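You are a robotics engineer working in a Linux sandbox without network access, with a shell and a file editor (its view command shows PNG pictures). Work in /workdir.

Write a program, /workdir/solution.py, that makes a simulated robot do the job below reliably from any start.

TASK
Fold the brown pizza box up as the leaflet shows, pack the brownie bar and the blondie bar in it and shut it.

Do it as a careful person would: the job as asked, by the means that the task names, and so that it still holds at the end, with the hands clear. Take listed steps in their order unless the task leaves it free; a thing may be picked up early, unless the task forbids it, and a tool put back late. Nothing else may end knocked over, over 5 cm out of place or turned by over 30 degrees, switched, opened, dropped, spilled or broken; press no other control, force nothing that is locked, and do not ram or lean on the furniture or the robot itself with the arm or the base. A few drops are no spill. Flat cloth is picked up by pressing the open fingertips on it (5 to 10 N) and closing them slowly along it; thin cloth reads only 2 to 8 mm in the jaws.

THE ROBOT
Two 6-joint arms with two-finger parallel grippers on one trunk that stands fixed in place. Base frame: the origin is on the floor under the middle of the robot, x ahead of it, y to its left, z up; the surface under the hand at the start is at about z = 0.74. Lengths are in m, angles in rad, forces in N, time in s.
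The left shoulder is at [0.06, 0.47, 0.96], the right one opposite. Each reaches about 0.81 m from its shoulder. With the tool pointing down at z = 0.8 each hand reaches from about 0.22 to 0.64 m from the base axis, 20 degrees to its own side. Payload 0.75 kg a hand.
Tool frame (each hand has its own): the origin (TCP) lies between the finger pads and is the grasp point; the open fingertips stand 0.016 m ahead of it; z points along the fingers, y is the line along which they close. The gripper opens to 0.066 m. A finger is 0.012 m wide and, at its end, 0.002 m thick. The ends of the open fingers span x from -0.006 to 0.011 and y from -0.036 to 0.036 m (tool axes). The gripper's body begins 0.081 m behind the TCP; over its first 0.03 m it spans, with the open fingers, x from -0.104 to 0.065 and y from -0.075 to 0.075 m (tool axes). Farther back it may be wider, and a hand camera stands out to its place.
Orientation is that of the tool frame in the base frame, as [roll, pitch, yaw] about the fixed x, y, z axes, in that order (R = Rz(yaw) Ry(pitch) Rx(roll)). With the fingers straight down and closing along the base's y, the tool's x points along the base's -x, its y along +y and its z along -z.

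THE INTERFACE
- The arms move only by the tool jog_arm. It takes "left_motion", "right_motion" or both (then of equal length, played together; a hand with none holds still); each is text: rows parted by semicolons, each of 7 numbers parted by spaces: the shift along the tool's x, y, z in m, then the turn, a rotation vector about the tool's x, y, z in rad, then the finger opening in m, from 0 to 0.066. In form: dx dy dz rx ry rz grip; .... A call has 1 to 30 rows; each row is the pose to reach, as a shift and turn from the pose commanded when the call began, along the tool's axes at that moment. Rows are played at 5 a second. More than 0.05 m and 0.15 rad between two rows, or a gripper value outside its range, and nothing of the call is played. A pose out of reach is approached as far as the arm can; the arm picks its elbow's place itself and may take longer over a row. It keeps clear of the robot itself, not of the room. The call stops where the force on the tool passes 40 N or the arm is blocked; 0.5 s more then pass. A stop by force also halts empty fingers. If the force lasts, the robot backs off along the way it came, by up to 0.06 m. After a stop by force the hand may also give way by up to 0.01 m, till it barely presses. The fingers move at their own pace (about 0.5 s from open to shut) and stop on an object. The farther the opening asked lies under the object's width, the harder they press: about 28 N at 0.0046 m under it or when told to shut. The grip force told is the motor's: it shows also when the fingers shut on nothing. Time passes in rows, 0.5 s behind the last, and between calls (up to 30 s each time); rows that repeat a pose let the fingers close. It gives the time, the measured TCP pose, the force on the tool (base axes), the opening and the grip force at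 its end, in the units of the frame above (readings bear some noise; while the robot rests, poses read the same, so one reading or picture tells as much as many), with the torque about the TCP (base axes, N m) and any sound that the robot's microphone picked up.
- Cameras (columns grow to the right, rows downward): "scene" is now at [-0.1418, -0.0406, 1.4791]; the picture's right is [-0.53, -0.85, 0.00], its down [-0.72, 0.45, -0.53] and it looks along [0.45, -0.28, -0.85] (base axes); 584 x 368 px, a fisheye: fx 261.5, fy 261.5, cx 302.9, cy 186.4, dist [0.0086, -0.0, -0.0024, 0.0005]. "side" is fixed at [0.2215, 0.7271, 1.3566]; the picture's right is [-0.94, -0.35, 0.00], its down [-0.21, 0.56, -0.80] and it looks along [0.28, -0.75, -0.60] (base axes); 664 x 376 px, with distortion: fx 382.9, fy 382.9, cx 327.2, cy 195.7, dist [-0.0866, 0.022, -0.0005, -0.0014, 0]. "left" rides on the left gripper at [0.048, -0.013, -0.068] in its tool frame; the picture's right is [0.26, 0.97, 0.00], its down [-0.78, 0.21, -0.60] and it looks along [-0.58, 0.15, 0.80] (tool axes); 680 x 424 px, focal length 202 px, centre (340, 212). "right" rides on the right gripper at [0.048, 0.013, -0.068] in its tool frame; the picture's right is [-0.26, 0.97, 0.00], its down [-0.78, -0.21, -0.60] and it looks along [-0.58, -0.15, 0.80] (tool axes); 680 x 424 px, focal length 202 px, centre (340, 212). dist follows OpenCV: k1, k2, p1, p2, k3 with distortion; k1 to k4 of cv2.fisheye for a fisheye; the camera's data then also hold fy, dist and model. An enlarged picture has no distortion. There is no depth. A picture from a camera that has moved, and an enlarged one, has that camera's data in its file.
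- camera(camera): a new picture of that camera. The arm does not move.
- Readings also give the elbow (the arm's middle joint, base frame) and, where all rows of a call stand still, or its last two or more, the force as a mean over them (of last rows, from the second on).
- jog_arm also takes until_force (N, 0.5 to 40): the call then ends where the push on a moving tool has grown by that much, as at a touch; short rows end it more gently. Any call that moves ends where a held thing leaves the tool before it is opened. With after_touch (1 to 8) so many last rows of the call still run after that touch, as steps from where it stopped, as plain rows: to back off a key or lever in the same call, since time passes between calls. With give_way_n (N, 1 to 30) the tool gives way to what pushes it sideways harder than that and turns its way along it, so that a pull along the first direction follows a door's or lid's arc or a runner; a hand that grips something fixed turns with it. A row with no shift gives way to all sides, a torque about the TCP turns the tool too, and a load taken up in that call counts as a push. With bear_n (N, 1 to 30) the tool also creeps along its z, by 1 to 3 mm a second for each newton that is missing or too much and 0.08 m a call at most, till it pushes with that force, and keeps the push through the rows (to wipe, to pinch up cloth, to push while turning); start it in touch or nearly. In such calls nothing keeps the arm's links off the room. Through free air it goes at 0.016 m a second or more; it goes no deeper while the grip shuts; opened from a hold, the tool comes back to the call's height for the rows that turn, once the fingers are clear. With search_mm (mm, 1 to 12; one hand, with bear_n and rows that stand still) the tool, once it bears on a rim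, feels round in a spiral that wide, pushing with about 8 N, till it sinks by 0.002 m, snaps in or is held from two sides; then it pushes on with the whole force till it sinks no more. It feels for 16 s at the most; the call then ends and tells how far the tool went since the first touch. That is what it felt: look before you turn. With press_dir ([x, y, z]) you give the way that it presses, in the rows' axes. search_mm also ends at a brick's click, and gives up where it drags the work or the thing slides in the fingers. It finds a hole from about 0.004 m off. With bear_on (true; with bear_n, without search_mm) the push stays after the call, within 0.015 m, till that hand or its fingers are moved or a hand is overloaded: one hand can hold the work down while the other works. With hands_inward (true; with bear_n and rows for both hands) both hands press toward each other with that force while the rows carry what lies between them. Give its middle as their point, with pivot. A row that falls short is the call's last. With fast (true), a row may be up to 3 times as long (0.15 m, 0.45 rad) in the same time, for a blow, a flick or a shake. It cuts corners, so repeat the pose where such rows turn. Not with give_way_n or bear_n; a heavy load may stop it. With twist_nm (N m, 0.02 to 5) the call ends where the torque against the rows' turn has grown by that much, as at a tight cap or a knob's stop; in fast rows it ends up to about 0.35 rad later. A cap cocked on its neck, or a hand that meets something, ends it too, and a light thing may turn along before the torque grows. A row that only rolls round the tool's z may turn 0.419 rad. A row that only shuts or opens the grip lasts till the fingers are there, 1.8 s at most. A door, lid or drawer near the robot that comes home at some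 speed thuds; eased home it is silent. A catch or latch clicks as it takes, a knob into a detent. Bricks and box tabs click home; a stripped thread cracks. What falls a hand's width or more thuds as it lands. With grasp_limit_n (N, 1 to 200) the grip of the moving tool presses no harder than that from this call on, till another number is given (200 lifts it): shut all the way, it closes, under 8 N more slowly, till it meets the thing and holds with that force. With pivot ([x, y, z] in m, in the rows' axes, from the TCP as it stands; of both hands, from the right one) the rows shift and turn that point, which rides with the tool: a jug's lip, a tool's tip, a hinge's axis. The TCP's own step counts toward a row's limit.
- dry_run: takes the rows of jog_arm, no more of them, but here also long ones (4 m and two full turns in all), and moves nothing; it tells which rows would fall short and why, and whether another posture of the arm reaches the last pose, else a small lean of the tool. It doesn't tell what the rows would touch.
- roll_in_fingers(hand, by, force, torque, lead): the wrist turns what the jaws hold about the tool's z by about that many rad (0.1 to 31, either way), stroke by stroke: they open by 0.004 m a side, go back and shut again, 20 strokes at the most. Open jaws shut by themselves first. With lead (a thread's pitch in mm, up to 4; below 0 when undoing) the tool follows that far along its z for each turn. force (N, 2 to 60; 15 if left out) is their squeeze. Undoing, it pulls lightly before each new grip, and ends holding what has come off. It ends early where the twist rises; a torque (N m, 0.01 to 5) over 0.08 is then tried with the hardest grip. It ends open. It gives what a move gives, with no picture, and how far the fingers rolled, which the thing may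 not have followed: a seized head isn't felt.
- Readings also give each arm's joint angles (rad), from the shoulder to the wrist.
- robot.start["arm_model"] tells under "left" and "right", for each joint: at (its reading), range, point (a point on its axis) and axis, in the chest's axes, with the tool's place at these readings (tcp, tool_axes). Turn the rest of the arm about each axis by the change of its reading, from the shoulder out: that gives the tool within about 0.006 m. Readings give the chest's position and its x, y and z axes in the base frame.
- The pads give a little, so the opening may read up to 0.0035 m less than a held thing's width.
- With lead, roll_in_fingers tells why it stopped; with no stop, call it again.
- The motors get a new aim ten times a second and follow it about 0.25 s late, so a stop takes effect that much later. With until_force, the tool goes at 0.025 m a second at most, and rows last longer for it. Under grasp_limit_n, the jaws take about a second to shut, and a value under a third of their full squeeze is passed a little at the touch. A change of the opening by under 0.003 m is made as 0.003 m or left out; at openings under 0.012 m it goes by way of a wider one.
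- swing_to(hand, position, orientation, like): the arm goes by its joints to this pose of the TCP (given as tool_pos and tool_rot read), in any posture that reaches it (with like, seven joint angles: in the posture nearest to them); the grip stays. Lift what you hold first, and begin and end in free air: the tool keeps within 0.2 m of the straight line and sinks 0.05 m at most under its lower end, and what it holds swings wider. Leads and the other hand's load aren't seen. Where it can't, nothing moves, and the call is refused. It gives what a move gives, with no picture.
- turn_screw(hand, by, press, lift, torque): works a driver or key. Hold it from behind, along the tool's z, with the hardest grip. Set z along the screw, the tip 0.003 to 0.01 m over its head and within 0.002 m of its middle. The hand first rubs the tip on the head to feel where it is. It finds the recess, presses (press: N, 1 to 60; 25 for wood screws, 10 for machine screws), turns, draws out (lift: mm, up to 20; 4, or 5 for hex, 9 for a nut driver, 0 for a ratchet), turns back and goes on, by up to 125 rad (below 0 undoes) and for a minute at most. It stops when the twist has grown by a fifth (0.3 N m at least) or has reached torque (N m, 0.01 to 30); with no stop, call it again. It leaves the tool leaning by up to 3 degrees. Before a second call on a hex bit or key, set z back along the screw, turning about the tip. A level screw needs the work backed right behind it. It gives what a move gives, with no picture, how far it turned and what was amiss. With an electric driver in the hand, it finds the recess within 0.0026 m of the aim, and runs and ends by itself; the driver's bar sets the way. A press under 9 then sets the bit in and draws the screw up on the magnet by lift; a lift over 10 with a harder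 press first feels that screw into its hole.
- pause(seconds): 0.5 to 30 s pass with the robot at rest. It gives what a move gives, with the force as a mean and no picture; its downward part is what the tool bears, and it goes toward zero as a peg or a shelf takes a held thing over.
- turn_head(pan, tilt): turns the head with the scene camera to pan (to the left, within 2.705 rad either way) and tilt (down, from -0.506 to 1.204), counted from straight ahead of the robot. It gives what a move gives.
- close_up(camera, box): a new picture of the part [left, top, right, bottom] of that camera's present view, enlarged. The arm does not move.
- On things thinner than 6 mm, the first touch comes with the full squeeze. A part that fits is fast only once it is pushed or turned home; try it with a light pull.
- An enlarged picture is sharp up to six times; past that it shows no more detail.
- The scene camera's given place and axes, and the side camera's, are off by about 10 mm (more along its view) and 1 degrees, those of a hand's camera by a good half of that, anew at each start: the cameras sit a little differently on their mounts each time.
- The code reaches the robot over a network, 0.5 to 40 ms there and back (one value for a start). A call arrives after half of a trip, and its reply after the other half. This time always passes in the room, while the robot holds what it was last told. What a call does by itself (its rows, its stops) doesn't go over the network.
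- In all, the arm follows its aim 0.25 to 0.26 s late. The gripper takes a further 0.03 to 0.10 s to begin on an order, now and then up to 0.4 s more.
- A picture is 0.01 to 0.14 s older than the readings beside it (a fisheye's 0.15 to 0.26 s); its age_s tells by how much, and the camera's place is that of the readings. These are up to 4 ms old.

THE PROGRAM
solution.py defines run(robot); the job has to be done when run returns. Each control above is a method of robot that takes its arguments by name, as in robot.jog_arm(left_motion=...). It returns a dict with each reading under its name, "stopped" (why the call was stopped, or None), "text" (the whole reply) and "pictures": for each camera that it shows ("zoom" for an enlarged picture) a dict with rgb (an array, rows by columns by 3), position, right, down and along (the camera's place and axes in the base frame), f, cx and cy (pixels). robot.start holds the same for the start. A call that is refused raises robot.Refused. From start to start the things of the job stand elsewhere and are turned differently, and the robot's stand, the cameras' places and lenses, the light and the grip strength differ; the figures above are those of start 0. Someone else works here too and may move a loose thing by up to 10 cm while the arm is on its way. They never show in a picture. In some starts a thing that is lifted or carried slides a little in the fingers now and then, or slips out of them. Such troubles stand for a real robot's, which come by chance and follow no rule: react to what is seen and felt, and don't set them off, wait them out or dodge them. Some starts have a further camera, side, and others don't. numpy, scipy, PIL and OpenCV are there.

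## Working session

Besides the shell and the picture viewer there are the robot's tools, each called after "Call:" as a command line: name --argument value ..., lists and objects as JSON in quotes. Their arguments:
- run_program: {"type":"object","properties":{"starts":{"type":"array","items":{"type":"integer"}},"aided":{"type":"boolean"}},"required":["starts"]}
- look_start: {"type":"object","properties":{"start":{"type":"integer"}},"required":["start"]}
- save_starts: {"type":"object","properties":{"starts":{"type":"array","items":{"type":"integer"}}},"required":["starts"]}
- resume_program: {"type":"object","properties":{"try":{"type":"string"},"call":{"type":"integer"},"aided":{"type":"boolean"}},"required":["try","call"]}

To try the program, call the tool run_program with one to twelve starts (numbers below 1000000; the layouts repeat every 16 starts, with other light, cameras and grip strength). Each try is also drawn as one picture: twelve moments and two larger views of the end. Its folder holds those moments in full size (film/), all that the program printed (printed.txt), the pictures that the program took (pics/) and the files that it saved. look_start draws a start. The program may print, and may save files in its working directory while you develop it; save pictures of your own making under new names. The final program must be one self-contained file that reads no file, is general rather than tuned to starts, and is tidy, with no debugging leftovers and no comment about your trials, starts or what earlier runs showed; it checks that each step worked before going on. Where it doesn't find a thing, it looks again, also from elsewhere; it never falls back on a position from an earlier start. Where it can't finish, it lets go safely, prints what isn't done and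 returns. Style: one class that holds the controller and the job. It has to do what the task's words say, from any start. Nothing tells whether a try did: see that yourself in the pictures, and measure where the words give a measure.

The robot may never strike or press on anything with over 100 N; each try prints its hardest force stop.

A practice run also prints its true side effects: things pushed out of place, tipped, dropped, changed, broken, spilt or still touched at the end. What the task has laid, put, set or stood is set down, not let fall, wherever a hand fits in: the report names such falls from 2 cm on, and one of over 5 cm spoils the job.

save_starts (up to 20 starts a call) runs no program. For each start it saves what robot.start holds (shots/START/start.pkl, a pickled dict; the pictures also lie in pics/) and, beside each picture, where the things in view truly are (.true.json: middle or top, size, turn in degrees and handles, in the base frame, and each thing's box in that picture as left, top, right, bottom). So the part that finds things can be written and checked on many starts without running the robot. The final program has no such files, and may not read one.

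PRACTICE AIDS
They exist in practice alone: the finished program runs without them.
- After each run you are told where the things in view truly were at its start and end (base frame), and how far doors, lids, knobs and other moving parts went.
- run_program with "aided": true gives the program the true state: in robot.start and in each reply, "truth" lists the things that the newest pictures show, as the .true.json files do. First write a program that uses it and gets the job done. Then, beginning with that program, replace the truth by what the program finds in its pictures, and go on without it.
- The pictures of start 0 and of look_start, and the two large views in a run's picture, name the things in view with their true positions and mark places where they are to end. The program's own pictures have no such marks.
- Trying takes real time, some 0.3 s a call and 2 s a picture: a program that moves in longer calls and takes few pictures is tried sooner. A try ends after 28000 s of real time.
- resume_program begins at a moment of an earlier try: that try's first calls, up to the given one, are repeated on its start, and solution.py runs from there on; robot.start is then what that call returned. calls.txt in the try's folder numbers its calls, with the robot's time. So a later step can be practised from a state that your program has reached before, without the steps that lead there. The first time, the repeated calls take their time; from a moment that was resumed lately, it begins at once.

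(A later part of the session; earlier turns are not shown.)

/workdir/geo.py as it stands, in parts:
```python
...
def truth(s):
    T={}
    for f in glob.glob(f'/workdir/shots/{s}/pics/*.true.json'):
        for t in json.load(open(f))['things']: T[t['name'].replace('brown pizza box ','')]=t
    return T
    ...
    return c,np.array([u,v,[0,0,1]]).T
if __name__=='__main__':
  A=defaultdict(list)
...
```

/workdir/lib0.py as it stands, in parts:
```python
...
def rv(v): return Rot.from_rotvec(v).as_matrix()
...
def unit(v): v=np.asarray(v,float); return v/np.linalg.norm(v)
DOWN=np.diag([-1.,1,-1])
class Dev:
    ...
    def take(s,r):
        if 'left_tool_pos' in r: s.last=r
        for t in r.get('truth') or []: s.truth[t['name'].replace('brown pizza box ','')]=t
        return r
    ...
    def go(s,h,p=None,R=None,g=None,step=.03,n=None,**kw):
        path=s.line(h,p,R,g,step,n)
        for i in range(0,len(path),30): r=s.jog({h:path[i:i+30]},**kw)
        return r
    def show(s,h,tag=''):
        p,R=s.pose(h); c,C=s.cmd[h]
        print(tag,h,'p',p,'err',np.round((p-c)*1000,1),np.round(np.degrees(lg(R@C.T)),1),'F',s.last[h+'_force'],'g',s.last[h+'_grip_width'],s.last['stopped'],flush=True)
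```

```bash
cd /workdir; head -75 runs/003_start0/printed.txt | cut -c1-400; ls runs/003_start0/pics | grep png
```

```text
/workdir/runs/003_start0 ['.link', 'solution.py', 'printed.txt', 'pics']
clock: 2.6
left_tool_pos: [0.2999, 0.2975, 0.9522]
left_tool_rot: [-3.135, 0.0, -3.138]
left_force: [2.6, -3.0, 0.7]
left_torque: [0.0, 0.01, 0.05]
left_grip_width: 0.066
left_grip_force: 0.2
left_joint angles: [0.62, -0.141, 0.0, 2.1, 0.007, 1.178, 0.62]
left_elbow: [0.0739, 0.4601, 1.265]
right_tool_pos: [0.3033, -0.3551, 1.075]
right_tool_rot: [-3.137, -0.016, -3.14]
right_force: [0.2, 0.4, 0.2]
right_torque: [-0.02, 0.08, 0.0]
right_grip_width: 0.066
right_grip_force: 0.2
right_joint angles: [0.44, -0.286, 0.0, 1.822, 0.002, 1.621, 0.438]
right_elbow: [0.0352, -0.482, 1.2651]
left joints allow a turn about the tool's z of: [3.665, -2.443]
chest position: [-0.0, 0.0, 0.96]
chest axes: [[1.0, 0.0, 0.0], [0.0, 1.0, 0.0], [0.0, 0.0, 1.0]]
head pan, tilt: [-0.559, 1.012] ['stopped', 'text', 'clock', 'left_tool_pos', 'left_tool_rot', 'left_force', 'left_torque', 'left_grip_width', 'left_grip_force', 'left_joint angles', 'left_elbow', 'right_tool_pos', 'right_tool_rot', 'right_force', 'right_torque', 'right_grip_width', 'right_grip_force', 'right_joint angles', 'right_elbow', "left joints allow a turn about the tool's z of", 'chest po
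 left p [0.2999 0.2975 0.9522] err [-0.1 -2.5  2.2] [-0.4 -0.   0.2] F [2.6, -3.0, 0.7] g 0.066 None
 right p [ 0.3595 -0.1048  0.8501] err [-0.5 -4.8  0.1] [-0.8  0.  -0.1] F [-2.6, -4.5, -0.3] g 0.066 None
7.442343473434448
 right p [ 0.36   -0.1041  0.8501] err [ 0.  -4.1  0.1] [-0.7 -0.1 -0.1] F [-3.5, -3.9, 1.5] g 0.066 None
clock: 7.0
left_tool_pos: [0.2991, 0.2983, 0.9514]
left_tool_rot: [-3.135, -0.002, -3.138]
left_force: [3.6, -2.3, -1.2]
left_mean force: [2.68, -2.57, 0.31]
left_torque: [0.05, 0.05, 0.04]
left_grip_width: 0.066
left_grip_force: 0.0
left_joint angles: [0.618, -0.143, 0.0, 2.103, 0.009, 1.178, 0.618]
left_elbow: [0.0731, 0.4611, 1.265]
right_tool_pos: [0.36, -0.1041, 0.8501]
right_tool_rot: [-3.129, 0.002, 3.14]
right_force: [-3.5, -3.9, 1.5]
right_mean force: [-2.97, -4.25, 0.55]
right_torque: [0.0, 0.09, 0.06]
right_grip_width: 0.066
right_grip_force: 0.0
right_joint angles: [0.888, 0.548, 0.0, 1.491, -0.01, 1.112, 0.894]
right_elbow: [0.191, -0.3091, 1.185]
chest position: [-0.0, 0.0, 0.96]
chest axes: [[1.0, 0.0, 0.0], [0.0, 1.0, 0.0], [0.0, 0.0, 1.0]]
head pan, tilt: [-0.559, 1.012] 9.653390884399414
12.364805698394775
13.001641750335693
13.554810523986816
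14.122000455856323
+2y right p [ 0.3599 -0.1034  0.849 ] err [-0.1 -5.4 -1. ] [-0.7 -0.1 -0.1] F [-3.5, -4.4, 0.2] g 0.066 None
+2y right p [ 0.3619 -0.1011  0.8489] err [ 1.9 -5.1 -1.1] [-0.6 -0.2 -0.1] F [-3.7, -4.2, 1.2] g 0.066 None
+2y right p [ 0.3614 -0.0986  0.8486] err [ 1.4 -4.6 -1.4] [-0.6 -0.2 -0.2] F [-3.1, -5.6, 1.2] g 0.066 None
-2y right p [ 0.3616 -0.0984  0.8485] err [ 1.6 -2.4 -1.5] [-0.6 -0.3 -0.2] F [0.0, -1.5, 0.6] g 0.066 None
-2y right p [ 0.361  -0.099   0.8465] err [ 1.  -1.  -3.5] [-0.6 -0.2 -0.2] F [1.1, 3.1, 0.0] g 0.066 None
-2y right p [ 0.3604 -0.1001  0.8458] err [ 0.4 -0.1 -4.2] [-0.7 -0.2 -0.2] F [3.3, 2.6, -0.2] g 0.066 None
-2y right p [ 0.3595 -0.1012  0.8441] err [-0.5  0.8 -5.9] [-0.8  0.  -0.2] F [3.2, 4.1, -0.5] g 0.066 None
+2z right p [ 0.3591 -0.1023  0.8442] err [-0.9 -0.3 -7.8] [-1.   0.1 -0.2] F [1.5, 1.7, -1.8] g 0.066 None
+2z right p [ 0.3589 -0.1027  0.8442] err [-1.1 -0.7 -9.8] [-1.2  0.2 -0.2] F [2.2, 3.8, -0.8] g 0.066 None
+2z right p [ 0.358  -0.1038  0.8445] err [ -2.   -1.8 -11.5] [-1.5  0.5 -0.2] F [0.5, 0.9, -4.0] g 0.066 None
-2z right p [ 0.3582 -0.1038  0.8447] err [-1.8 -1.8 -9.3] [-1.5  0.4 -0.1] F [-1.6, -1.2, -2.0] g 0.066 None
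-2z right p [ 0.3594 -0.1035  0.8449] err [-0.6 -1.5 -7.1] [-1.3  0.3 -0.2] F [0.9, 2.1, -1.8] g 0.066 None
-2z right p [ 0.3606 -0.1021  0.8451] err [ 0.6 -0.1 -4.9] [-1.   0.  -0.2] F [2.3, 2.5, -0.6] g 0.066 None
-2z right p [ 0.3611 -0.1016  0.8445] err [ 1.1  0.4 -3.5] [-0.7 -0.2 -0.1] F [1.9, 3.2, 0.5] g 0.066 None
 right p [ 0.3628 -0.099   0.7922] err [2.8 1.  2.2] [-0.1 -0.4  0.1] F [-0.1, 1.0, 2.4] g 0.0 None
0.780 right p [ 0.3633 -0.0987  0.7824] err [3.3 1.3 2.4] [-0.2 -0.4  0.1] F [0.1, 1.3, 1.8] g 0.0 None
0.776 right p [ 0.3628 -0.0991  0.777 ] err [2.8 0.9 1. ] [-0.3 -0.3  0.1] F [-0.8, -0.4, 2.3] g 0.0 None
0.772 right p [ 0.3632 -0.0987  0.7743] err [3.2 1.3 2.3] [-0.2 -0.4  0.1] F [-0.4, 0.0, 1.3] g 0.0 None
0.768 right p [ 0.3631 -0.0988  0.7704] err [3.1 1.2 2.4] [-0.2 -0.4  0.1] F [-0.9, -0.4, 0.9] g 0.0 None
0.764 right p [ 0.3635 -0.0986  0.7675] err [3.5 1.4 3.5] [-0.1 -0.5  0.1] F [0.6, 1.1, 1.9] g 0.0 None
0.760 right p [ 0.3633 -0.0986  0.7633] err [3.3 1.4 3.3] [-0.1 -0.5  0.1] F [0.7, 0.9, 1.2] g 0.0 None
0.756 right p [ 0.3625 -0.0994  0.7585] err [2.5 0.6 2.5] [-0.4 -0.3  0.1] F [-1.0, -1.2, 0.8] g 0.0 None
0.752 right p [ 0.3628 -0.0991  0.7581] err [2.8 0.9 6.1] [-0.3 -0.4  0.1] F [-2.2, -1.9, 8.2] g 0.0 None
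000_left.png
000_right.png
000_scene.png
000_side.png
006_scene.png
007_side.png
008_right.png
009_left.png
040_zoom.png
041_right.png
```

```bash
cd /workdir; cat > tile.py <<'E'
import sys,cv2,numpy as np,os
def tile(files,out='tmp/a.png',cols=3,w=640,h=None):
    ims=[]
    for f in files:
        im=cv2.imread(f) if isinstance(f,str) else f
        hh=h or int(w*0.62)
        k=min(w/im.shape[1],hh/im.shape[0])
        im=cv2.resize(im,None,fx=k,fy=k,interpolation=cv2.INTER_AREA if k<1 else cv2.INTER_CUBIC)
        c=np.zeros((hh,w,3),np.uint8); c[:min(hh,im.shape[0]),:min(w,im.shape[1])]=im[:hh,:w]
        if isinstance(f,str): cv2.putText(c,os.path.basename(f)[:-4],(4,16),0,.55,(0,0,255),2)
        ims.append(c)
    while len(ims)%cols: ims.append(ims[0]*0)
    cv2.imwrite(out,np.vstack([np.hstack(ims[i:i+cols]) for i in range(0,len(ims),cols)]))
if __name__=='__main__':
    tile(sys.argv[3:],cols=int(sys.argv[1]),w=int(sys.argv[2]))
E
python3 tile.py 3 640 runs/003_start0/pics/00[6-9]*.png runs/003_start0/pics/04*.png
```

```text
(no output)
```

View /workdir/tmp/a.png

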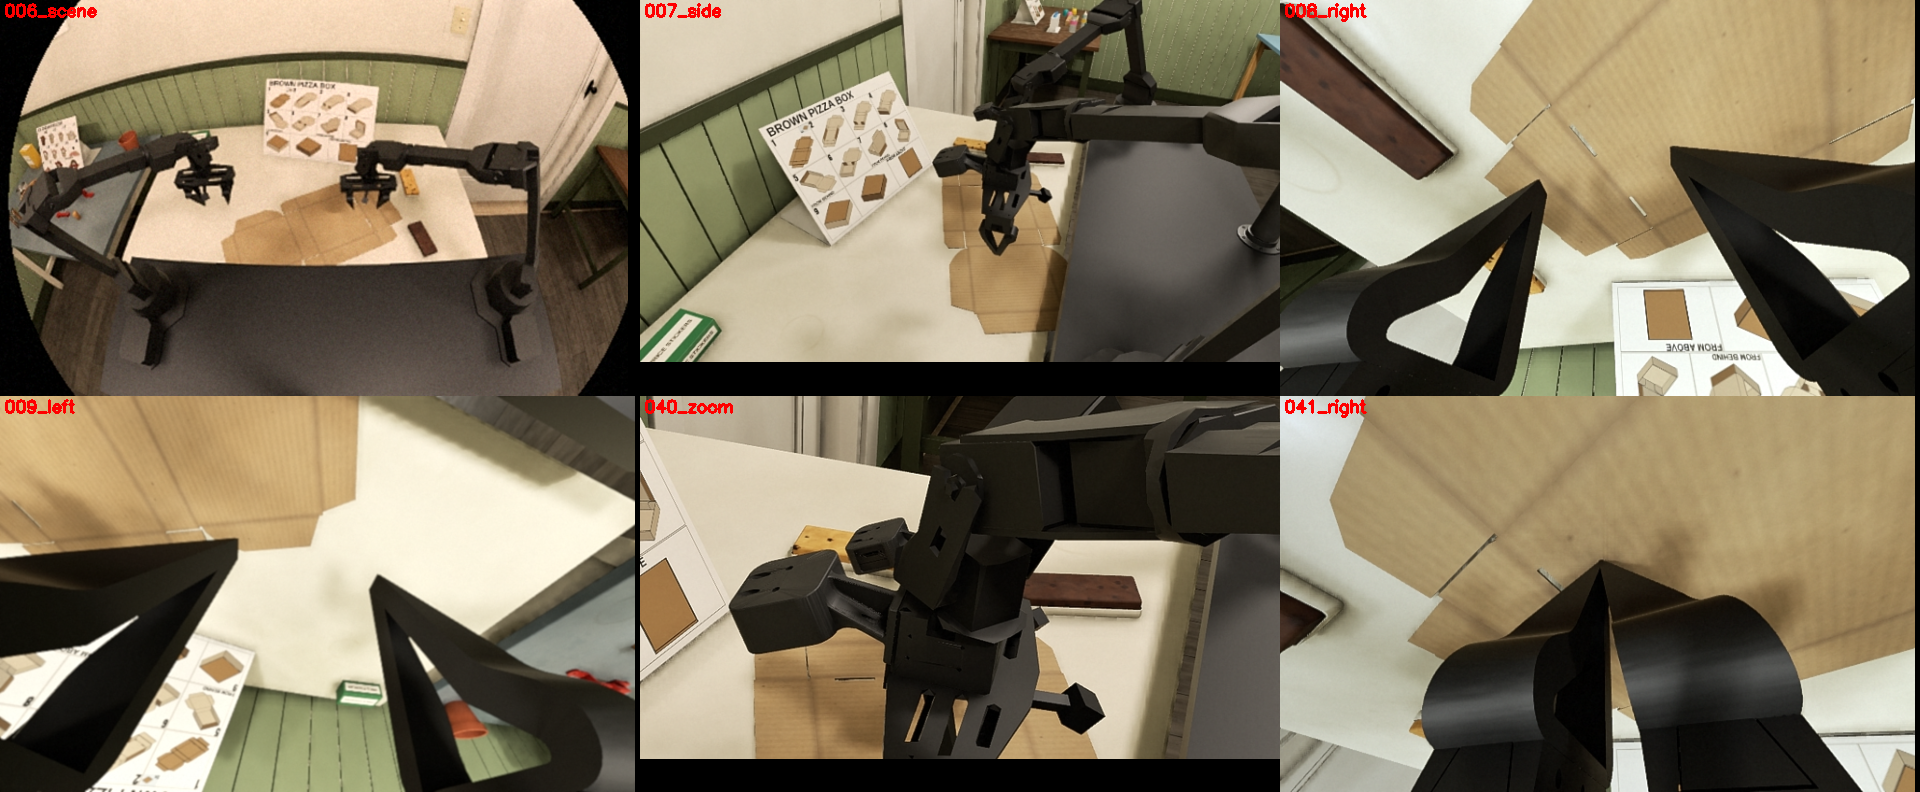

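```bash
cd /workdir; cat >> lib0.py <<'E'
    def box(s):
        t=s.truth['brown pizza box']; c=np.array(t['centre']); 
        ax=np.array(s.truth['back wall']['axis']); a=np.arctan2(ax[1],ax[0]); y=np.radians(t['yaw']); y=y+np.round((a-y)/(np.pi/2))*np.pi/2
        s.c=np.array([c[0],c[1],.74]); s.B=rv([0,0,y]); return s.c,s.B
    def W(s,u,v,z=0): return s.c+s.B@np.array([u,v,z])/1000
    def D(s,u,v,z=0): return s.B@unit([u,v,z])
    def ang(s,*n):
        t=s.truth['brown pizza box']
        print('   ',{k:s.truth[k]['now'] for k in (n or s.truth) if k in s.truth and 'now' in s.truth[k] and (n or abs(s.truth[k]['now'])>1)},t['centre'],t['yaw'],t['tilt'],flush=True)
    def look(s,*c):
        for x in c: r=s.take(s.r.camera(camera=x))
        return r
    def zoom(s,cam,P,w=100):
        c=s.r.start['pictures'][cam] if cam=='side' else s.look(cam)['pictures'][cam]
        x,y=proj(c,np.array(P)); H,Wd=c['rgb'].shape[:2]; h=w*H/Wd
        x=np.clip(x,w,Wd-w); y=np.clip(y,h,H-h)
        return s.take(s.r.close_up(camera=cam,box=[int(x-w),int(y-h),int(x+w),int(y+h)]))
    def tip(s,h,P,R,off=(0,0,0),g=None,**kw):
        return s.go(h,P-R@(np.array(off)/1000+[0,0,.016]),R,g,**kw)
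def axes(z,y):
    z=unit(z); y=unit(y-z*(z@y)); return np.array([np.cross(y,z),y,z]).T
def proj(c,P):
    d=P-c['position']; x=d@c['right']; y=d@c['down']; z=d@c['along']
    a,b=x/z,y/z
    if c.get('model')=='fisheye':
        r=np.hypot(a,b); th=np.arctan(r); k=c['dist']; td=th*(1+k[0]*th**2+k[1]*th**4+k[2]*th**6+k[3]*th**8); a,b=a*td/r,b*td/r
    elif 'dist' in c:
        k1,k2,p1,p2,k3=c['dist']; r2=a*a+b*b; s=1+k1*r2+k2*r2**2+k3*r2**3
        a,b=a*s+2*p1*a*b+p2*(r2+2*a*a), b*s+p1*(r2+2*b*b)+2*p2*a*b
    return c['f']*a+c['cx'],c.get('fy',c['f'])*b+c['cy']
E
cp lib0.py solution.py
cat >> solution.py <<'E'
def run(robot):
    d=Dev(robot); d.box()
    robot.turn_head(pan=0,tilt=.9)
    # finger profile: right hand horizontal, seen by the head camera
    d.go('left',[.3,.3,.95],DOWN)
    for z,y in(([0,1,0],[1,0,0]),([0,1,0],[.5,0,.87])):
        R=axes(np.array(z,float),np.array(y,float))
        d.go('right',[.25,0,1.1],R); d.show('right')
        d.zoom('scene',[.25,-.05,1.1],60)
        d.zoom('side',[.25,-.05,1.1],80)
    R=axes(np.array([0,1.,0]),np.array([.7,0,-.7]))
    d.go('right',[.25,0,1.1],R); d.show('right')
    d.zoom('scene',[.25,-.05,1.1],60)
    d.go('right',[.3,-.2,.95],axes(np.array([0,0,-1.]),np.array([1.,0,0])))
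    # hold
    Rl=axes(d.D(0,-.5,-.87),d.D(-1,0,0))
    d.tip('left',d.W(0,80,30),Rl); d.show('left')
    d.tip('left',d.W(0,80,-8),Rl,step=.01); d.show('left')
    t=np.radians(20)
    R=axes(d.D(np.sin(t),0,-np.cos(t)),d.D(1,0,0))
    off=(2,-33,0)
    d.tip('right',d.W(-155,-30,60),R,off); d.show('right')
    d.tip('right',d.W(-155,-30,15),R,off); d.show('right')
    d.tip('right',d.W(-155,-30,-5),R,off,step=.01); d.show('right')
    d.look('right','left')
    for u in(-148,-144,-140,-136,-132):
        d.tip('right',d.W(u,-30,-5),R,off); d.show('right',u); d.look('right'); d.ang()
    for z in(0,5,10,15,20,25):
        d.tip('right',d.W(-132,-30,z),R,off); d.show('right',z); d.look('right'); d.ang()
    d.look('left','scene')
E
```

```text
(no output)
```

Call:
run_program --starts '[8]' --aided true

```text
start 8: the program ran to its end; ended at 33 s after 45 calls; force stops 0; side effects: bake box is still touched; picture: runs/004_start8/film.png
truly, at the start (base frame, m): brown pizza box middle [0.431, 0.024, 0.741], turned 6.0 degrees; brownie bar middle [0.35, -0.322, 0.75], turned 3.0 degrees; brown pizza box inside top [0.431, 0.025, 0.742], turned 6.0 degrees; blondie bar middle [0.568, -0.339, 0.75], turned 27.0 degrees; brown pizza box left side middle [0.314, 0.012, 0.741], turned to 0.0 degrees (shut 90.0, open 0.0); brown pizza box left back ear middle [0.303, 0.132, 0.741], turned to 0.0 degrees (shut 90.0, open 0.0); brown pizza box inner wall middle [0.448, -0.153, 0.741], turned to -0.0 degrees (shut 90.0, open 0.0); brown pizza box left front ear middle [0.327, -0.109, 0.741], turned to -0.0 degrees (shut 90.0, open 0.0); brown pizza box back wall middle [0.419, 0.144, 0.741], turned to -0.0 degrees (shut 90.0, open 0.0);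 brown pizza box wall top middle [0.445, -0.125, 0.741], turned to -0.0 degrees (shut 90.0, open 0.0); brown pizza box front wall middle [0.443, -0.096, 0.741], turned to -0.0 degrees (shut 90.0, open 0.0); brown pizza box left lid wing middle [0.3, 0.254, 0.741], turned to 0.0 degrees (shut 90.0, open 0.0); brown pizza box right front ear middle [0.559, -0.086, 0.741], turned to -0.0 degrees (shut 90.0, open 0.0); brown pizza box lid middle [0.408, 0.26, 0.741], turned to 0.0 degrees (shut 90.0, open 0.0); brown pizza box right side middle [0.548, 0.035, 0.741], turned to 0.0 degrees (shut 90.0, open 0.0); brown pizza box right back ear middle [0.536, 0.154, 0.741], turned to 0.0 degrees (shut 90.0, open 0.0)
truly, at the end (base frame, m): brown pizza box middle [0.437, 0.02, 0.741], turned 6.0 degrees; brownie bar middle [0.35, -0.322, 0.75], turned 3.0 degrees; brown pizza box inside top [0.437, 0.021, 0.742], turned 6.0 degrees; blondie bar middle [0.568, -0.339, 0.75], turned 27.0 degrees; brown pizza box back wall middle [0.424, 0.14, 0.741], turned to 0.0 degrees (shut 90.0, open 0.0); brown pizza box left side middle [0.32, 0.007, 0.741], turned to 0.0 degrees (shut 90.0, open 0.0); brown pizza box left front ear middle [0.334, -0.114, 0.741], turned to -0.0 degrees (shut 90.0, open 0.0); brown pizza box left back ear middle [0.308, 0.126, 0.741], turned to 0.0 degrees (shut 90.0, open 0.0); brown pizza box right back ear middle [0.54, 0.151, 0.741], turned to 0.1 degrees (shut 90.0, open 0.0); brown pizza box lid middle [0.411, 0.256, 0.741], turned to -0.0 degrees (shut 90.0, open 0.0); brown pizza box right side middle [0.553, 0.032, 0.741], turned to 0.1 degrees (shut 90.0, open 0.0); brown pizza box front wall middle [0.45, -0.1, 0.741], turned to -0.0 degrees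 (shut 90.0, open 0.0); brown pizza box wall top middle [0.453, -0.129, 0.741], turned to 0.0 degrees (shut 90.0, open 0.0); brown pizza box left lid wing middle [0.303, 0.248, 0.741], turned to 0.0 degrees (shut 90.0, open 0.0); brown pizza box right lid wing middle [0.519, 0.271, 0.741], turned to 0.0 degrees (shut 90.0, open 0.0); brown pizza box inner wall middle [0.456, -0.156, 0.741], turned to -0.0 degrees (shut 90.0, open 0.0)
truly, parts that move: brown pizza box left side turns from 90 (shut) to 0 (open) degrees: 0 at the start, 0 to 0.1 on the way, 0 at the end; brown pizza box left back ear turns from 90 (shut) to 0 (open) degrees: 0 at the start, 0 to 0 on the way, 0 at the end; brown pizza box inner wall turns from 90 (shut) to 0 (open) degrees: -0 at the start, -0 to -0 on the way, -0 at the end; brown pizza box left front ear turns from 90 (shut) to 0 (open) degrees: -0 at the start, -0 to -0 on the way, -0 at the end; brown pizza box back wall turns from 90 (shut) to 0 (open) degrees: -0 at the start, -0 to -0 on the way, 0 at the end; brown pizza box wall top turns from 90 (shut) to 0 (open) degrees: -0 at the start, -0 to -0 on the way, 0 at the end; brown pizza box front wall turns from 90 (shut) to 0 (open) degrees: -0 at the start, -0 to -0 on the way, -0 at the end; brown pizza box left lid wing turns from 90 (shut) to 0 (open) degrees: 0 at the start, 0 to 0 on the way, 0 at the end
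 right p [0.2481 0.0017 1.0996] err [-1.9  1.7 -0.4] [-0.5 -1.4  0.3] F [0.5, 0.0, 1.0] g 0.066 None
 right p [0.249  0.0012 1.0987] err [-1.   1.2 -1.3] [-0.5 -0.3  0.1] F [-0.3, 1.3, 1.3] g 0.066 None
 right p [0.2497 0.0008 1.0978] err [-0.3  0.8 -2.2] [-0.6 -1.1 -0.2] F [-0.1, 1.3, -0.2] g 0.066 None
 left p [0.4185 0.1122 0.7871] err [-3.3  0.7  3.2] [-0.2  0.2 -0.5] F [-3.7, 2.7, 2.8] g 0.066 None
 left p [0.4232 0.1079 0.7566] err [ 1.4 -3.6 10.7] [-0.9 -0.   0.1] F [-4.5, 4.6, 9.5] g 0.0655 None
 right p [ 0.3092 -0.0288  0.8246] err [ 3.6 -7.4 -1.7] [-0.9 -0.2 -0.1] F [-1.2, -3.6, 0.3] g 0.066 None
 right p [ 0.3116 -0.0231  0.7829] err [ 6.  -1.7  1.6] [-0.2 -0.5 -0. ] F [0.0, 0.2, 1.6] g 0.066 None
 right p [ 0.3116 -0.0227  0.7687] err [ 6.  -1.3  7.4] [-0.3 -0.8  0.1] F [-3.3, -6.3, 11.7] g 0.066 None
-148 right p [ 0.3116 -0.0223  0.7687] err [-1.  -1.7  7.4] [-0.7 -0.9  0.4] F [-7.1, -12.0, 14.7] g 0.066 None
    {} [0.434, 0.02, 0.741] 5.0 0
-144 right p [ 0.3127 -0.0205  0.7689] err [-3.8 -0.3  7.6] [-1. -1.  1.] F [-8.3, -12.5, 15.2] g 0.066 None
    {} [0.434, 0.02, 0.741] 5.0 0
-140 right p [ 0.3141 -0.0182  0.7686] err [-6.4  1.6  7.3] [-0.9 -0.8  1.2] F [-9.2, -12.4, 16.6] g 0.066 None
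    {} [0.434, 0.02, 0.741] 5.0 0
-136 right p [ 0.3161 -0.016   0.7688] err [-8.4  3.4  7.5] [-0.7 -0.8  1.4] F [-8.3, -11.4, 14.0] g 0.066 None
    {} [0.435, 0.02, 0.741] 5.0 0
-132 right p [ 0.3177 -0.0145  0.7687] err [-10.8   4.5   7.4] [-0.6 -0.7  1.5] F [-10.1, -10.4, 13.6] g 0.066 None
    {} [0.435, 0.02, 0.741] 5.0 0
0 right p [ 0.3178 -0.0145  0.7687] err [-10.7   4.5   2.4] [-0.6 -0.6  1.5] F [-7.1, -6.5, 9.0] g 0.066 None
    {} [0.435, 0.02, 0.741] 5.0 0
5 right p [ 0.3226 -0.0177  0.7686] err [-5.9  1.3 -2.7] [-0.8 -0.4  0.7] F [-3.7, -2.3, 3.2] g 0.066 None
    {} [0.436, 0.02, 0.741] 6.0 0
10 right p [ 0.323  -0.0198  0.7686] err [-5.5 -0.8 -7.7] [-1.2 -0.3  0.7] F [-2.8, -0.1, 0.8] g 0.066 None
    {} [0.437, 0.02, 0.741] 6.0 0
15 right p [ 0.3234 -0.0224  0.7688] err [ -5.1  -3.4 -12.5] [-1.9 -0.   0.5] F [-1.7, -0.3, -1.5] g 0.066 None
    {} [0.437, 0.02, 0.741] 6.0 0
20 right p [ 0.3271 -0.0256  0.771 ] err [ -1.4  -6.6 -15.3] [-2.2  0.1  0.1] F [-0.1, 0.9, -1.9] g 0.066 None
    {} [0.437, 0.02, 0.741] 6.0 0
25 right p [ 0.3281 -0.0251  0.7775] err [ -0.4  -6.1 -13.8] [-2.  -0.1  0.1] F [0.6, 0.8, -2.7] g 0.066 None
    {} [0.437, 0.02, 0.741] 6.0 0
```

```bash
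cd /workdir; ls runs/004_start8/pics | grep png | tr '\n' ' '; P=runs/004_start8/pics; python3 tile.py 3 640 $P/*zoom.png $(ls $P/*right.png | sed -n '2p;7p;13p') $(ls $P/*left.png | tail -1)
```

```text
000_left.png 000_right.png 000_scene.png 000_side.png 005_scene.png 006_zoom.png 007_zoom.png 009_scene.png 010_zoom.png 011_zoom.png 013_scene.png 014_zoom.png 023_right.png 024_left.png 026_right.png 028_right.png 030_right.png 032_right.png 034_right.png 036_right.png 039_right.png 041_right.png 043_right.png 045_right.png 047_right.png 048_left.png 049_scene.png 
```

View /workdir/tmp/a.png

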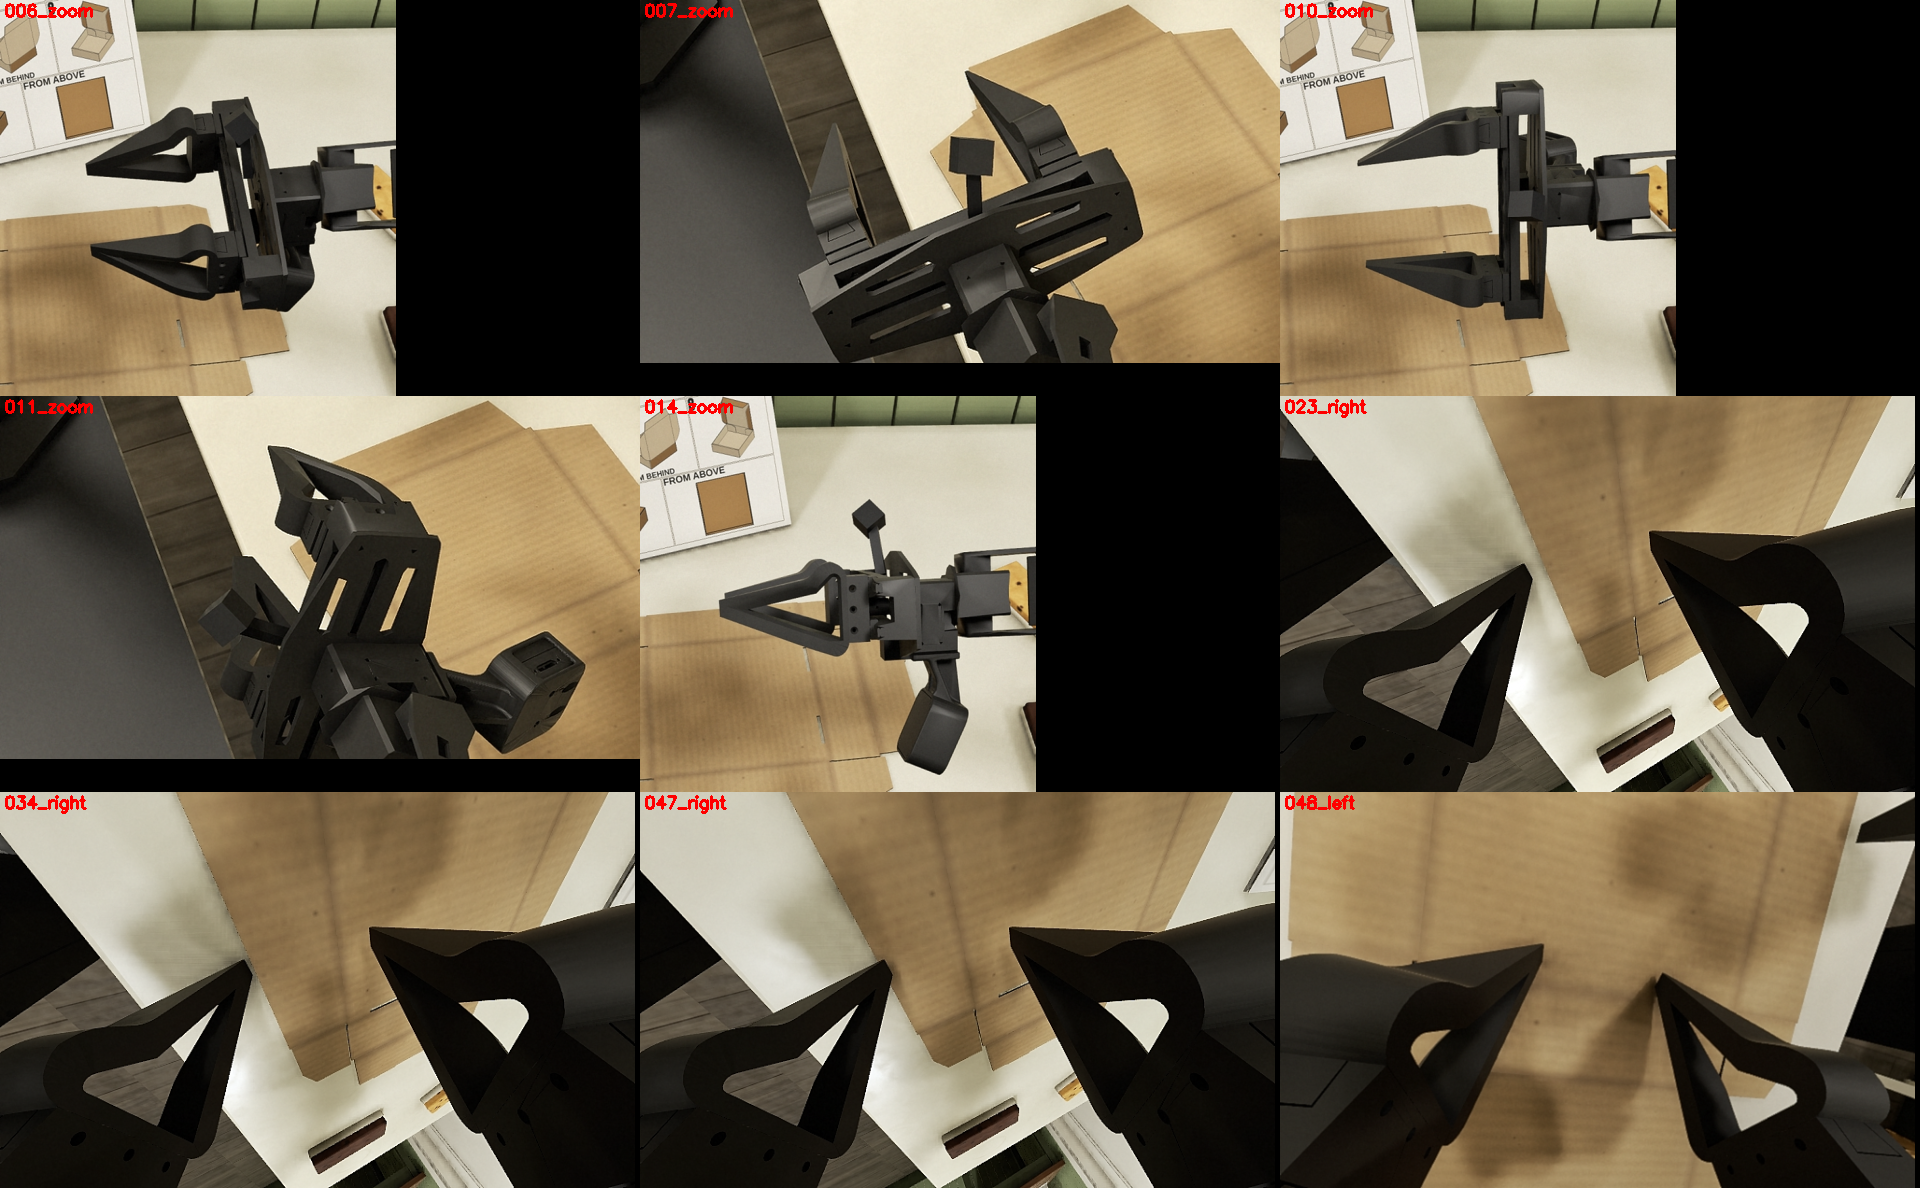

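```bash
cd /workdir; cp lib0.py solution.py
cat >> solution.py <<'E'
def run(robot):
    d=Dev(robot); d.box(); rng=np.random.default_rng(1); L=[]
    def rec(h,tag,pic=False):
        e=dict(h=h,tag=tag,cmd=d.cmd[h],r={k:v for k,v in d.last.items() if k not in('pictures','text','truth')})
        if pic: e['pic']=d.look(h)['pictures'][h]
        L.append(e)
    for h,o,sg in(('left','right',1),('right','left',-1)):
        d.go(o,[.3,-.42*sg,1.05],DOWN)
        d.go(h,[.3,.3*sg,.95],DOWN)
        for g in(.066,.055,.044,.033,.02,0,.033,.066):
            d.go(h,g=g,n=2); rec(h,'grip',True)
        for i in range(14):
            R=rv(rng.normal(size=3)*[.25,.25,.5])@rv([-.3*sg,0,0])@DOWN
            p=np.array([.37,.03,.9])+rng.uniform(-1,1,3)*[.05,.08,.07]
            r=d.go(h,p,R); rec(h,'big',True)
            r=d.take(robot.pause(seconds=1)); rec(h,'pause')
            for j in range(2):
                d.go(h,d.cmd[h][0]+rng.normal(size=3)*.006,rv(rng.normal(size=3)*.01)@R,n=2); rec(h,'small',j==1)
        if h=='left':
            d.go(h,[.4,.08,1.05],rv([-.3,.2,0])@DOWN); rec(h,'over',True)
            for P in[(0,-130),(0,60),(0,260)]:
                r=d.zoom(h,d.W(*P),110); L.append(dict(h=h,tag='zoom',pic=r['pictures']['zoom']))
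    pickle.dump((L,d.truth,robot.start['arm_model']),open('log.pkl','wb'))
E
```

```text
(no output)
```

Call:
run_program --starts '[8]'

```text
start 8: the program crashed; ended at 0 s after 0 calls; force stops 0; side effects: none; picture: runs/005_start8/film.png
truly, at the start (base frame, m): brown pizza box middle [0.431, 0.024, 0.741], turned 6.0 degrees; brownie bar middle [0.35, -0.322, 0.75], turned 3.0 degrees; brown pizza box inside top [0.431, 0.025, 0.742], turned 6.0 degrees; blondie bar middle [0.568, -0.339, 0.75], turned 27.0 degrees; brown pizza box left side middle [0.314, 0.012, 0.741], turned to 0.0 degrees (shut 90.0, open 0.0); brown pizza box left back ear middle [0.303, 0.132, 0.741], turned to 0.0 degrees (shut 90.0, open 0.0); brown pizza box inner wall middle [0.448, -0.153, 0.741], turned to -0.0 degrees (shut 90.0, open 0.0); brown pizza box left front ear middle [0.327, -0.109, 0.741], turned to -0.0 degrees (shut 90.0, open 0.0); brown pizza box back wall middle [0.419, 0.144, 0.741], turned to -0.0 degrees (shut 90.0, open 0.0); brown pizza box wall top middle [0.445, -0.125, 0.741], turned to -0.0 degrees (shut 90.0, open 0.0); brown pizza box front wall middle [0.443, -0.096, 0.741], turned to -0.0 degrees (shut 90.0, open 0.0); brown pizza box left lid wing middle [0.3, 0.254, 0.741], turned to 0.0 degrees (shut 90.0, open 0.0); brown pizza box right front ear middle [0.559, -0.086, 0.741], turned to -0.0 degrees (shut 90.0, open 0.0); brown pizza box lid middle [0.408, 0.26, 0.741], turned to 0.0 degrees (shut 90.0, open 0.0); brown pizza box right side middle [0.548, 0.035, 0.741], turned to 0.0 degrees (shut 90.0, open 0.0); brown pizza box right back ear middle [0.536, 0.154, 0.741], turned to 0.0 degrees (shut 90.0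, open 0.0)
truly, at the end (base frame, m): brown pizza box middle [0.431, 0.024, 0.741], turned 6.0 degrees; brownie bar middle [0.35, -0.322, 0.75], turned 3.0 degrees; brown pizza box inside top [0.431, 0.025, 0.742], turned 6.0 degrees; blondie bar middle [0.568, -0.339, 0.75], turned 27.0 degrees; brown pizza box left side middle [0.314, 0.012, 0.741], turned to 0.0 degrees (shut 90.0, open 0.0); brown pizza box left back ear middle [0.303, 0.132, 0.741], turned to 0.0 degrees (shut 90.0, open 0.0); brown pizza box inner wall middle [0.448, -0.153, 0.741], turned to -0.0 degrees (shut 90.0, open 0.0); brown pizza box left front ear middle [0.327, -0.109, 0.741], turned to -0.0 degrees (shut 90.0, open 0.0); brown pizza box back wall middle [0.419, 0.144, 0.741], turned to -0.0 degrees (shut 90.0, open 0.0); brown pizza box wall top middle [0.445, -0.125, 0.741], turned to -0.0 degrees (shut 90.0, open 0.0); brown pizza box front wall middle [0.443, -0.096, 0.741], turned to -0.0 degrees (shut 90.0, open 0.0); brown pizza box left lid wing middle [0.3, 0.254, 0.741], turned to 0.0 degrees (shut 90.0, open 0.0); brown pizza box right front ear middle [0.559, -0.086, 0.741], turned to -0.0 degrees (shut 90.0, open 0.0); brown pizza box lid middle [0.408, 0.26, 0.741], turned to 0.0 degrees (shut 90.0, open 0.0); brown pizza box right side middle [0.548, 0.035, 0.741], turned to 0.0 degrees (shut 90.0, open 0.0); brown pizza box right back ear middle [0.536, 0.154, 0.741], turned to 0.0 degrees (shut 90.0, open 0.0)
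truly, parts that move: brown pizza box left side turns from 90 (shut) to 0 (open) degrees: 0 at the start, 0 to 0 on the way, 0 at the end; brown pizza box left back ear turns from 90 (shut) to 0 (open) degrees: 0 at the start, 0 to 0 on the way, 0 at the end; brown pizza box inner wall turns from 90 (shut) to 0 (open) degrees: -0 at the start, -0 to -0 on the way, -0 at the end; brown pizza box left front ear turns from 90 (shut) to 0 (open) degrees: -0 at the start, -0 to -0 on the way, -0 at the end; brown pizza box back wall turns from 90 (shut) to 0 (open) degrees: -0 at the start, -0 to -0 on the way, -0 at the end; brown pizza box wall top turns from 90 (shut) to 0 (open) degrees: -0 at the start, -0 to -0 on the way, -0 at the end; brown pizza box front wall turns from 90 (shut) to 0 (open) degrees: -0 at the start, -0 to -0 on the way, -0 at the end; brown pizza box left lid wing turns from 90 (shut) to 0 (open) degrees: 0 at the start, 0 to 0 on the way, 0 at the end
Traceback (most recent call last):
  File "solution.py", line 72, in run
    d=Dev(robot); d.box(); rng=np.random.default_rng(1); L=[]
                  ~~~~~^^
  File "solution.py", line 42, in box
    t=s.truth['brown pizza box']; c=np.array(t['centre']);
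      ~~~~~~~^^^^^^^^^^^^^^^^^^^
KeyError: 'brown pizza box'
```

Call:
run_program --starts '[8]' --aided true

```text
start 8: the program ran to its end; ended at 169 s after 212 calls; force stops 0; side effects: none; picture: runs/006_start8/film.png
truly, at the start (base frame, m): brown pizza box middle [0.431, 0.024, 0.741], turned 6.0 degrees; brownie bar middle [0.35, -0.322, 0.75], turned 3.0 degrees; brown pizza box inside top [0.431, 0.025, 0.742], turned 6.0 degrees; blondie bar middle [0.568, -0.339, 0.75], turned 27.0 degrees; brown pizza box left side middle [0.314, 0.012, 0.741], turned to 0.0 degrees (shut 90.0, open 0.0); brown pizza box left back ear middle [0.303, 0.132, 0.741], turned to 0.0 degrees (shut 90.0, open 0.0); brown pizza box inner wall middle [0.448, -0.153, 0.741], turned to -0.0 degrees (shut 90.0, open 0.0); brown pizza box left front ear middle [0.327, -0.109, 0.741], turned to -0.0 degrees (shut 90.0, open 0.0); brown pizza box back wall middle [0.419, 0.144, 0.741], turned to -0.0 degrees (shut 90.0, open 0.0); brown pizza box wall top middle [0.445, -0.125, 0.741], turned to -0.0 degrees (shut 90.0, open 0.0); brown pizza box front wall middle [0.443, -0.096, 0.741], turned to -0.0 degrees (shut 90.0, open 0.0); brown pizza box left lid wing middle [0.3, 0.254, 0.741], turned to 0.0 degrees (shut 90.0, open 0.0); brown pizza box right front ear middle [0.559, -0.086, 0.741], turned to -0.0 degrees (shut 90.0, open 0.0); brown pizza box lid middle [0.408, 0.26, 0.741], turned to 0.0 degrees (shut 90.0, open 0.0); brown pizza box right side middle [0.548, 0.035, 0.741], turned to 0.0 degrees (shut 90.0, open 0.0); brown pizza box right back ear middle [0.536, 0.154, 0.741], turned to 0.0 degrees (shut 90.0, open 0.0)
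truly, at the end (base frame, m): brown pizza box middle [0.431, 0.024, 0.741], turned 6.0 degrees; brownie bar middle [0.35, -0.322, 0.75], turned 3.0 degrees; brown pizza box inside top [0.431, 0.025, 0.742], turned 6.0 degrees; blondie bar middle [0.568, -0.339, 0.75], turned 27.0 degrees; brown pizza box left side middle [0.314, 0.012, 0.741], turned to 0.0 degrees (shut 90.0, open 0.0); brown pizza box front wall middle [0.443, -0.096, 0.741], turned to -0.0 degrees (shut 90.0, open 0.0); brown pizza box back wall middle [0.419, 0.144, 0.741], turned to -0.0 degrees (shut 90.0, open 0.0); brown pizza box right side middle [0.548, 0.035, 0.741], turned to 0.0 degrees (shut 90.0, open 0.0); brown pizza box wall top middle [0.445, -0.125, 0.741], turned to -0.0 degrees (shut 90.0, open 0.0); brown pizza box left front ear middle [0.327, -0.109, 0.741], turned to -0.0 degrees (shut 90.0, open 0.0); brown pizza box left back ear middle [0.303, 0.132, 0.741], turned to 0.0 degrees (shut 90.0, open 0.0); brown pizza box inner wall middle [0.448, -0.153, 0.741], turned to -0.0 degrees (shut 90.0, open 0.0); brown pizza box right front ear middle [0.559, -0.086, 0.741], turned to -0.0 degrees (shut 90.0, open 0.0); brown pizza box right back ear middle [0.536, 0.154, 0.741], turned to 0.0 degrees (shut 90.0, open 0.0); brown pizza box lid middle [0.408, 0.26, 0.741], turned to 0.0 degrees (shut 90.0, open 0.0); brown pizza box left lid wing middle [0.3, 0.254, 0.741], turned to 0.0 degrees (shut 90.0, open 0.0)
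truly, parts that move: brown pizza box left side turns from 90 (shut) to 0 (open) degrees: 0 at the start, 0 to 0 on the way, 0 at the end; brown pizza box left back ear turns from 90 (shut) to 0 (open) degrees: 0 at the start, 0 to 0 on the way, 0 at the end; brown pizza box inner wall turns from 90 (shut) to 0 (open) degrees: -0 at the start, -0 to -0 on the way, -0 at the end; brown pizza box left front ear turns from 90 (shut) to 0 (open) degrees: -0 at the start, -0 to -0 on the way, -0 at the end; brown pizza box back wall turns from 90 (shut) to 0 (open) degrees: -0 at the start, -0 to -0 on the way, -0 at the end; brown pizza box wall top turns from 90 (shut) to 0 (open) degrees: -0 at the start, -0 to -0 on the way, -0 at the end; brown pizza box front wall turns from 90 (shut) to 0 (open) degrees: -0 at the start, -0 to -0 on the way, -0 at the end; brown pizza box left lid wing turns from 90 (shut) to 0 (open) degrees: 0 at the start, 0 to 0 on the way, 0 at the end
```

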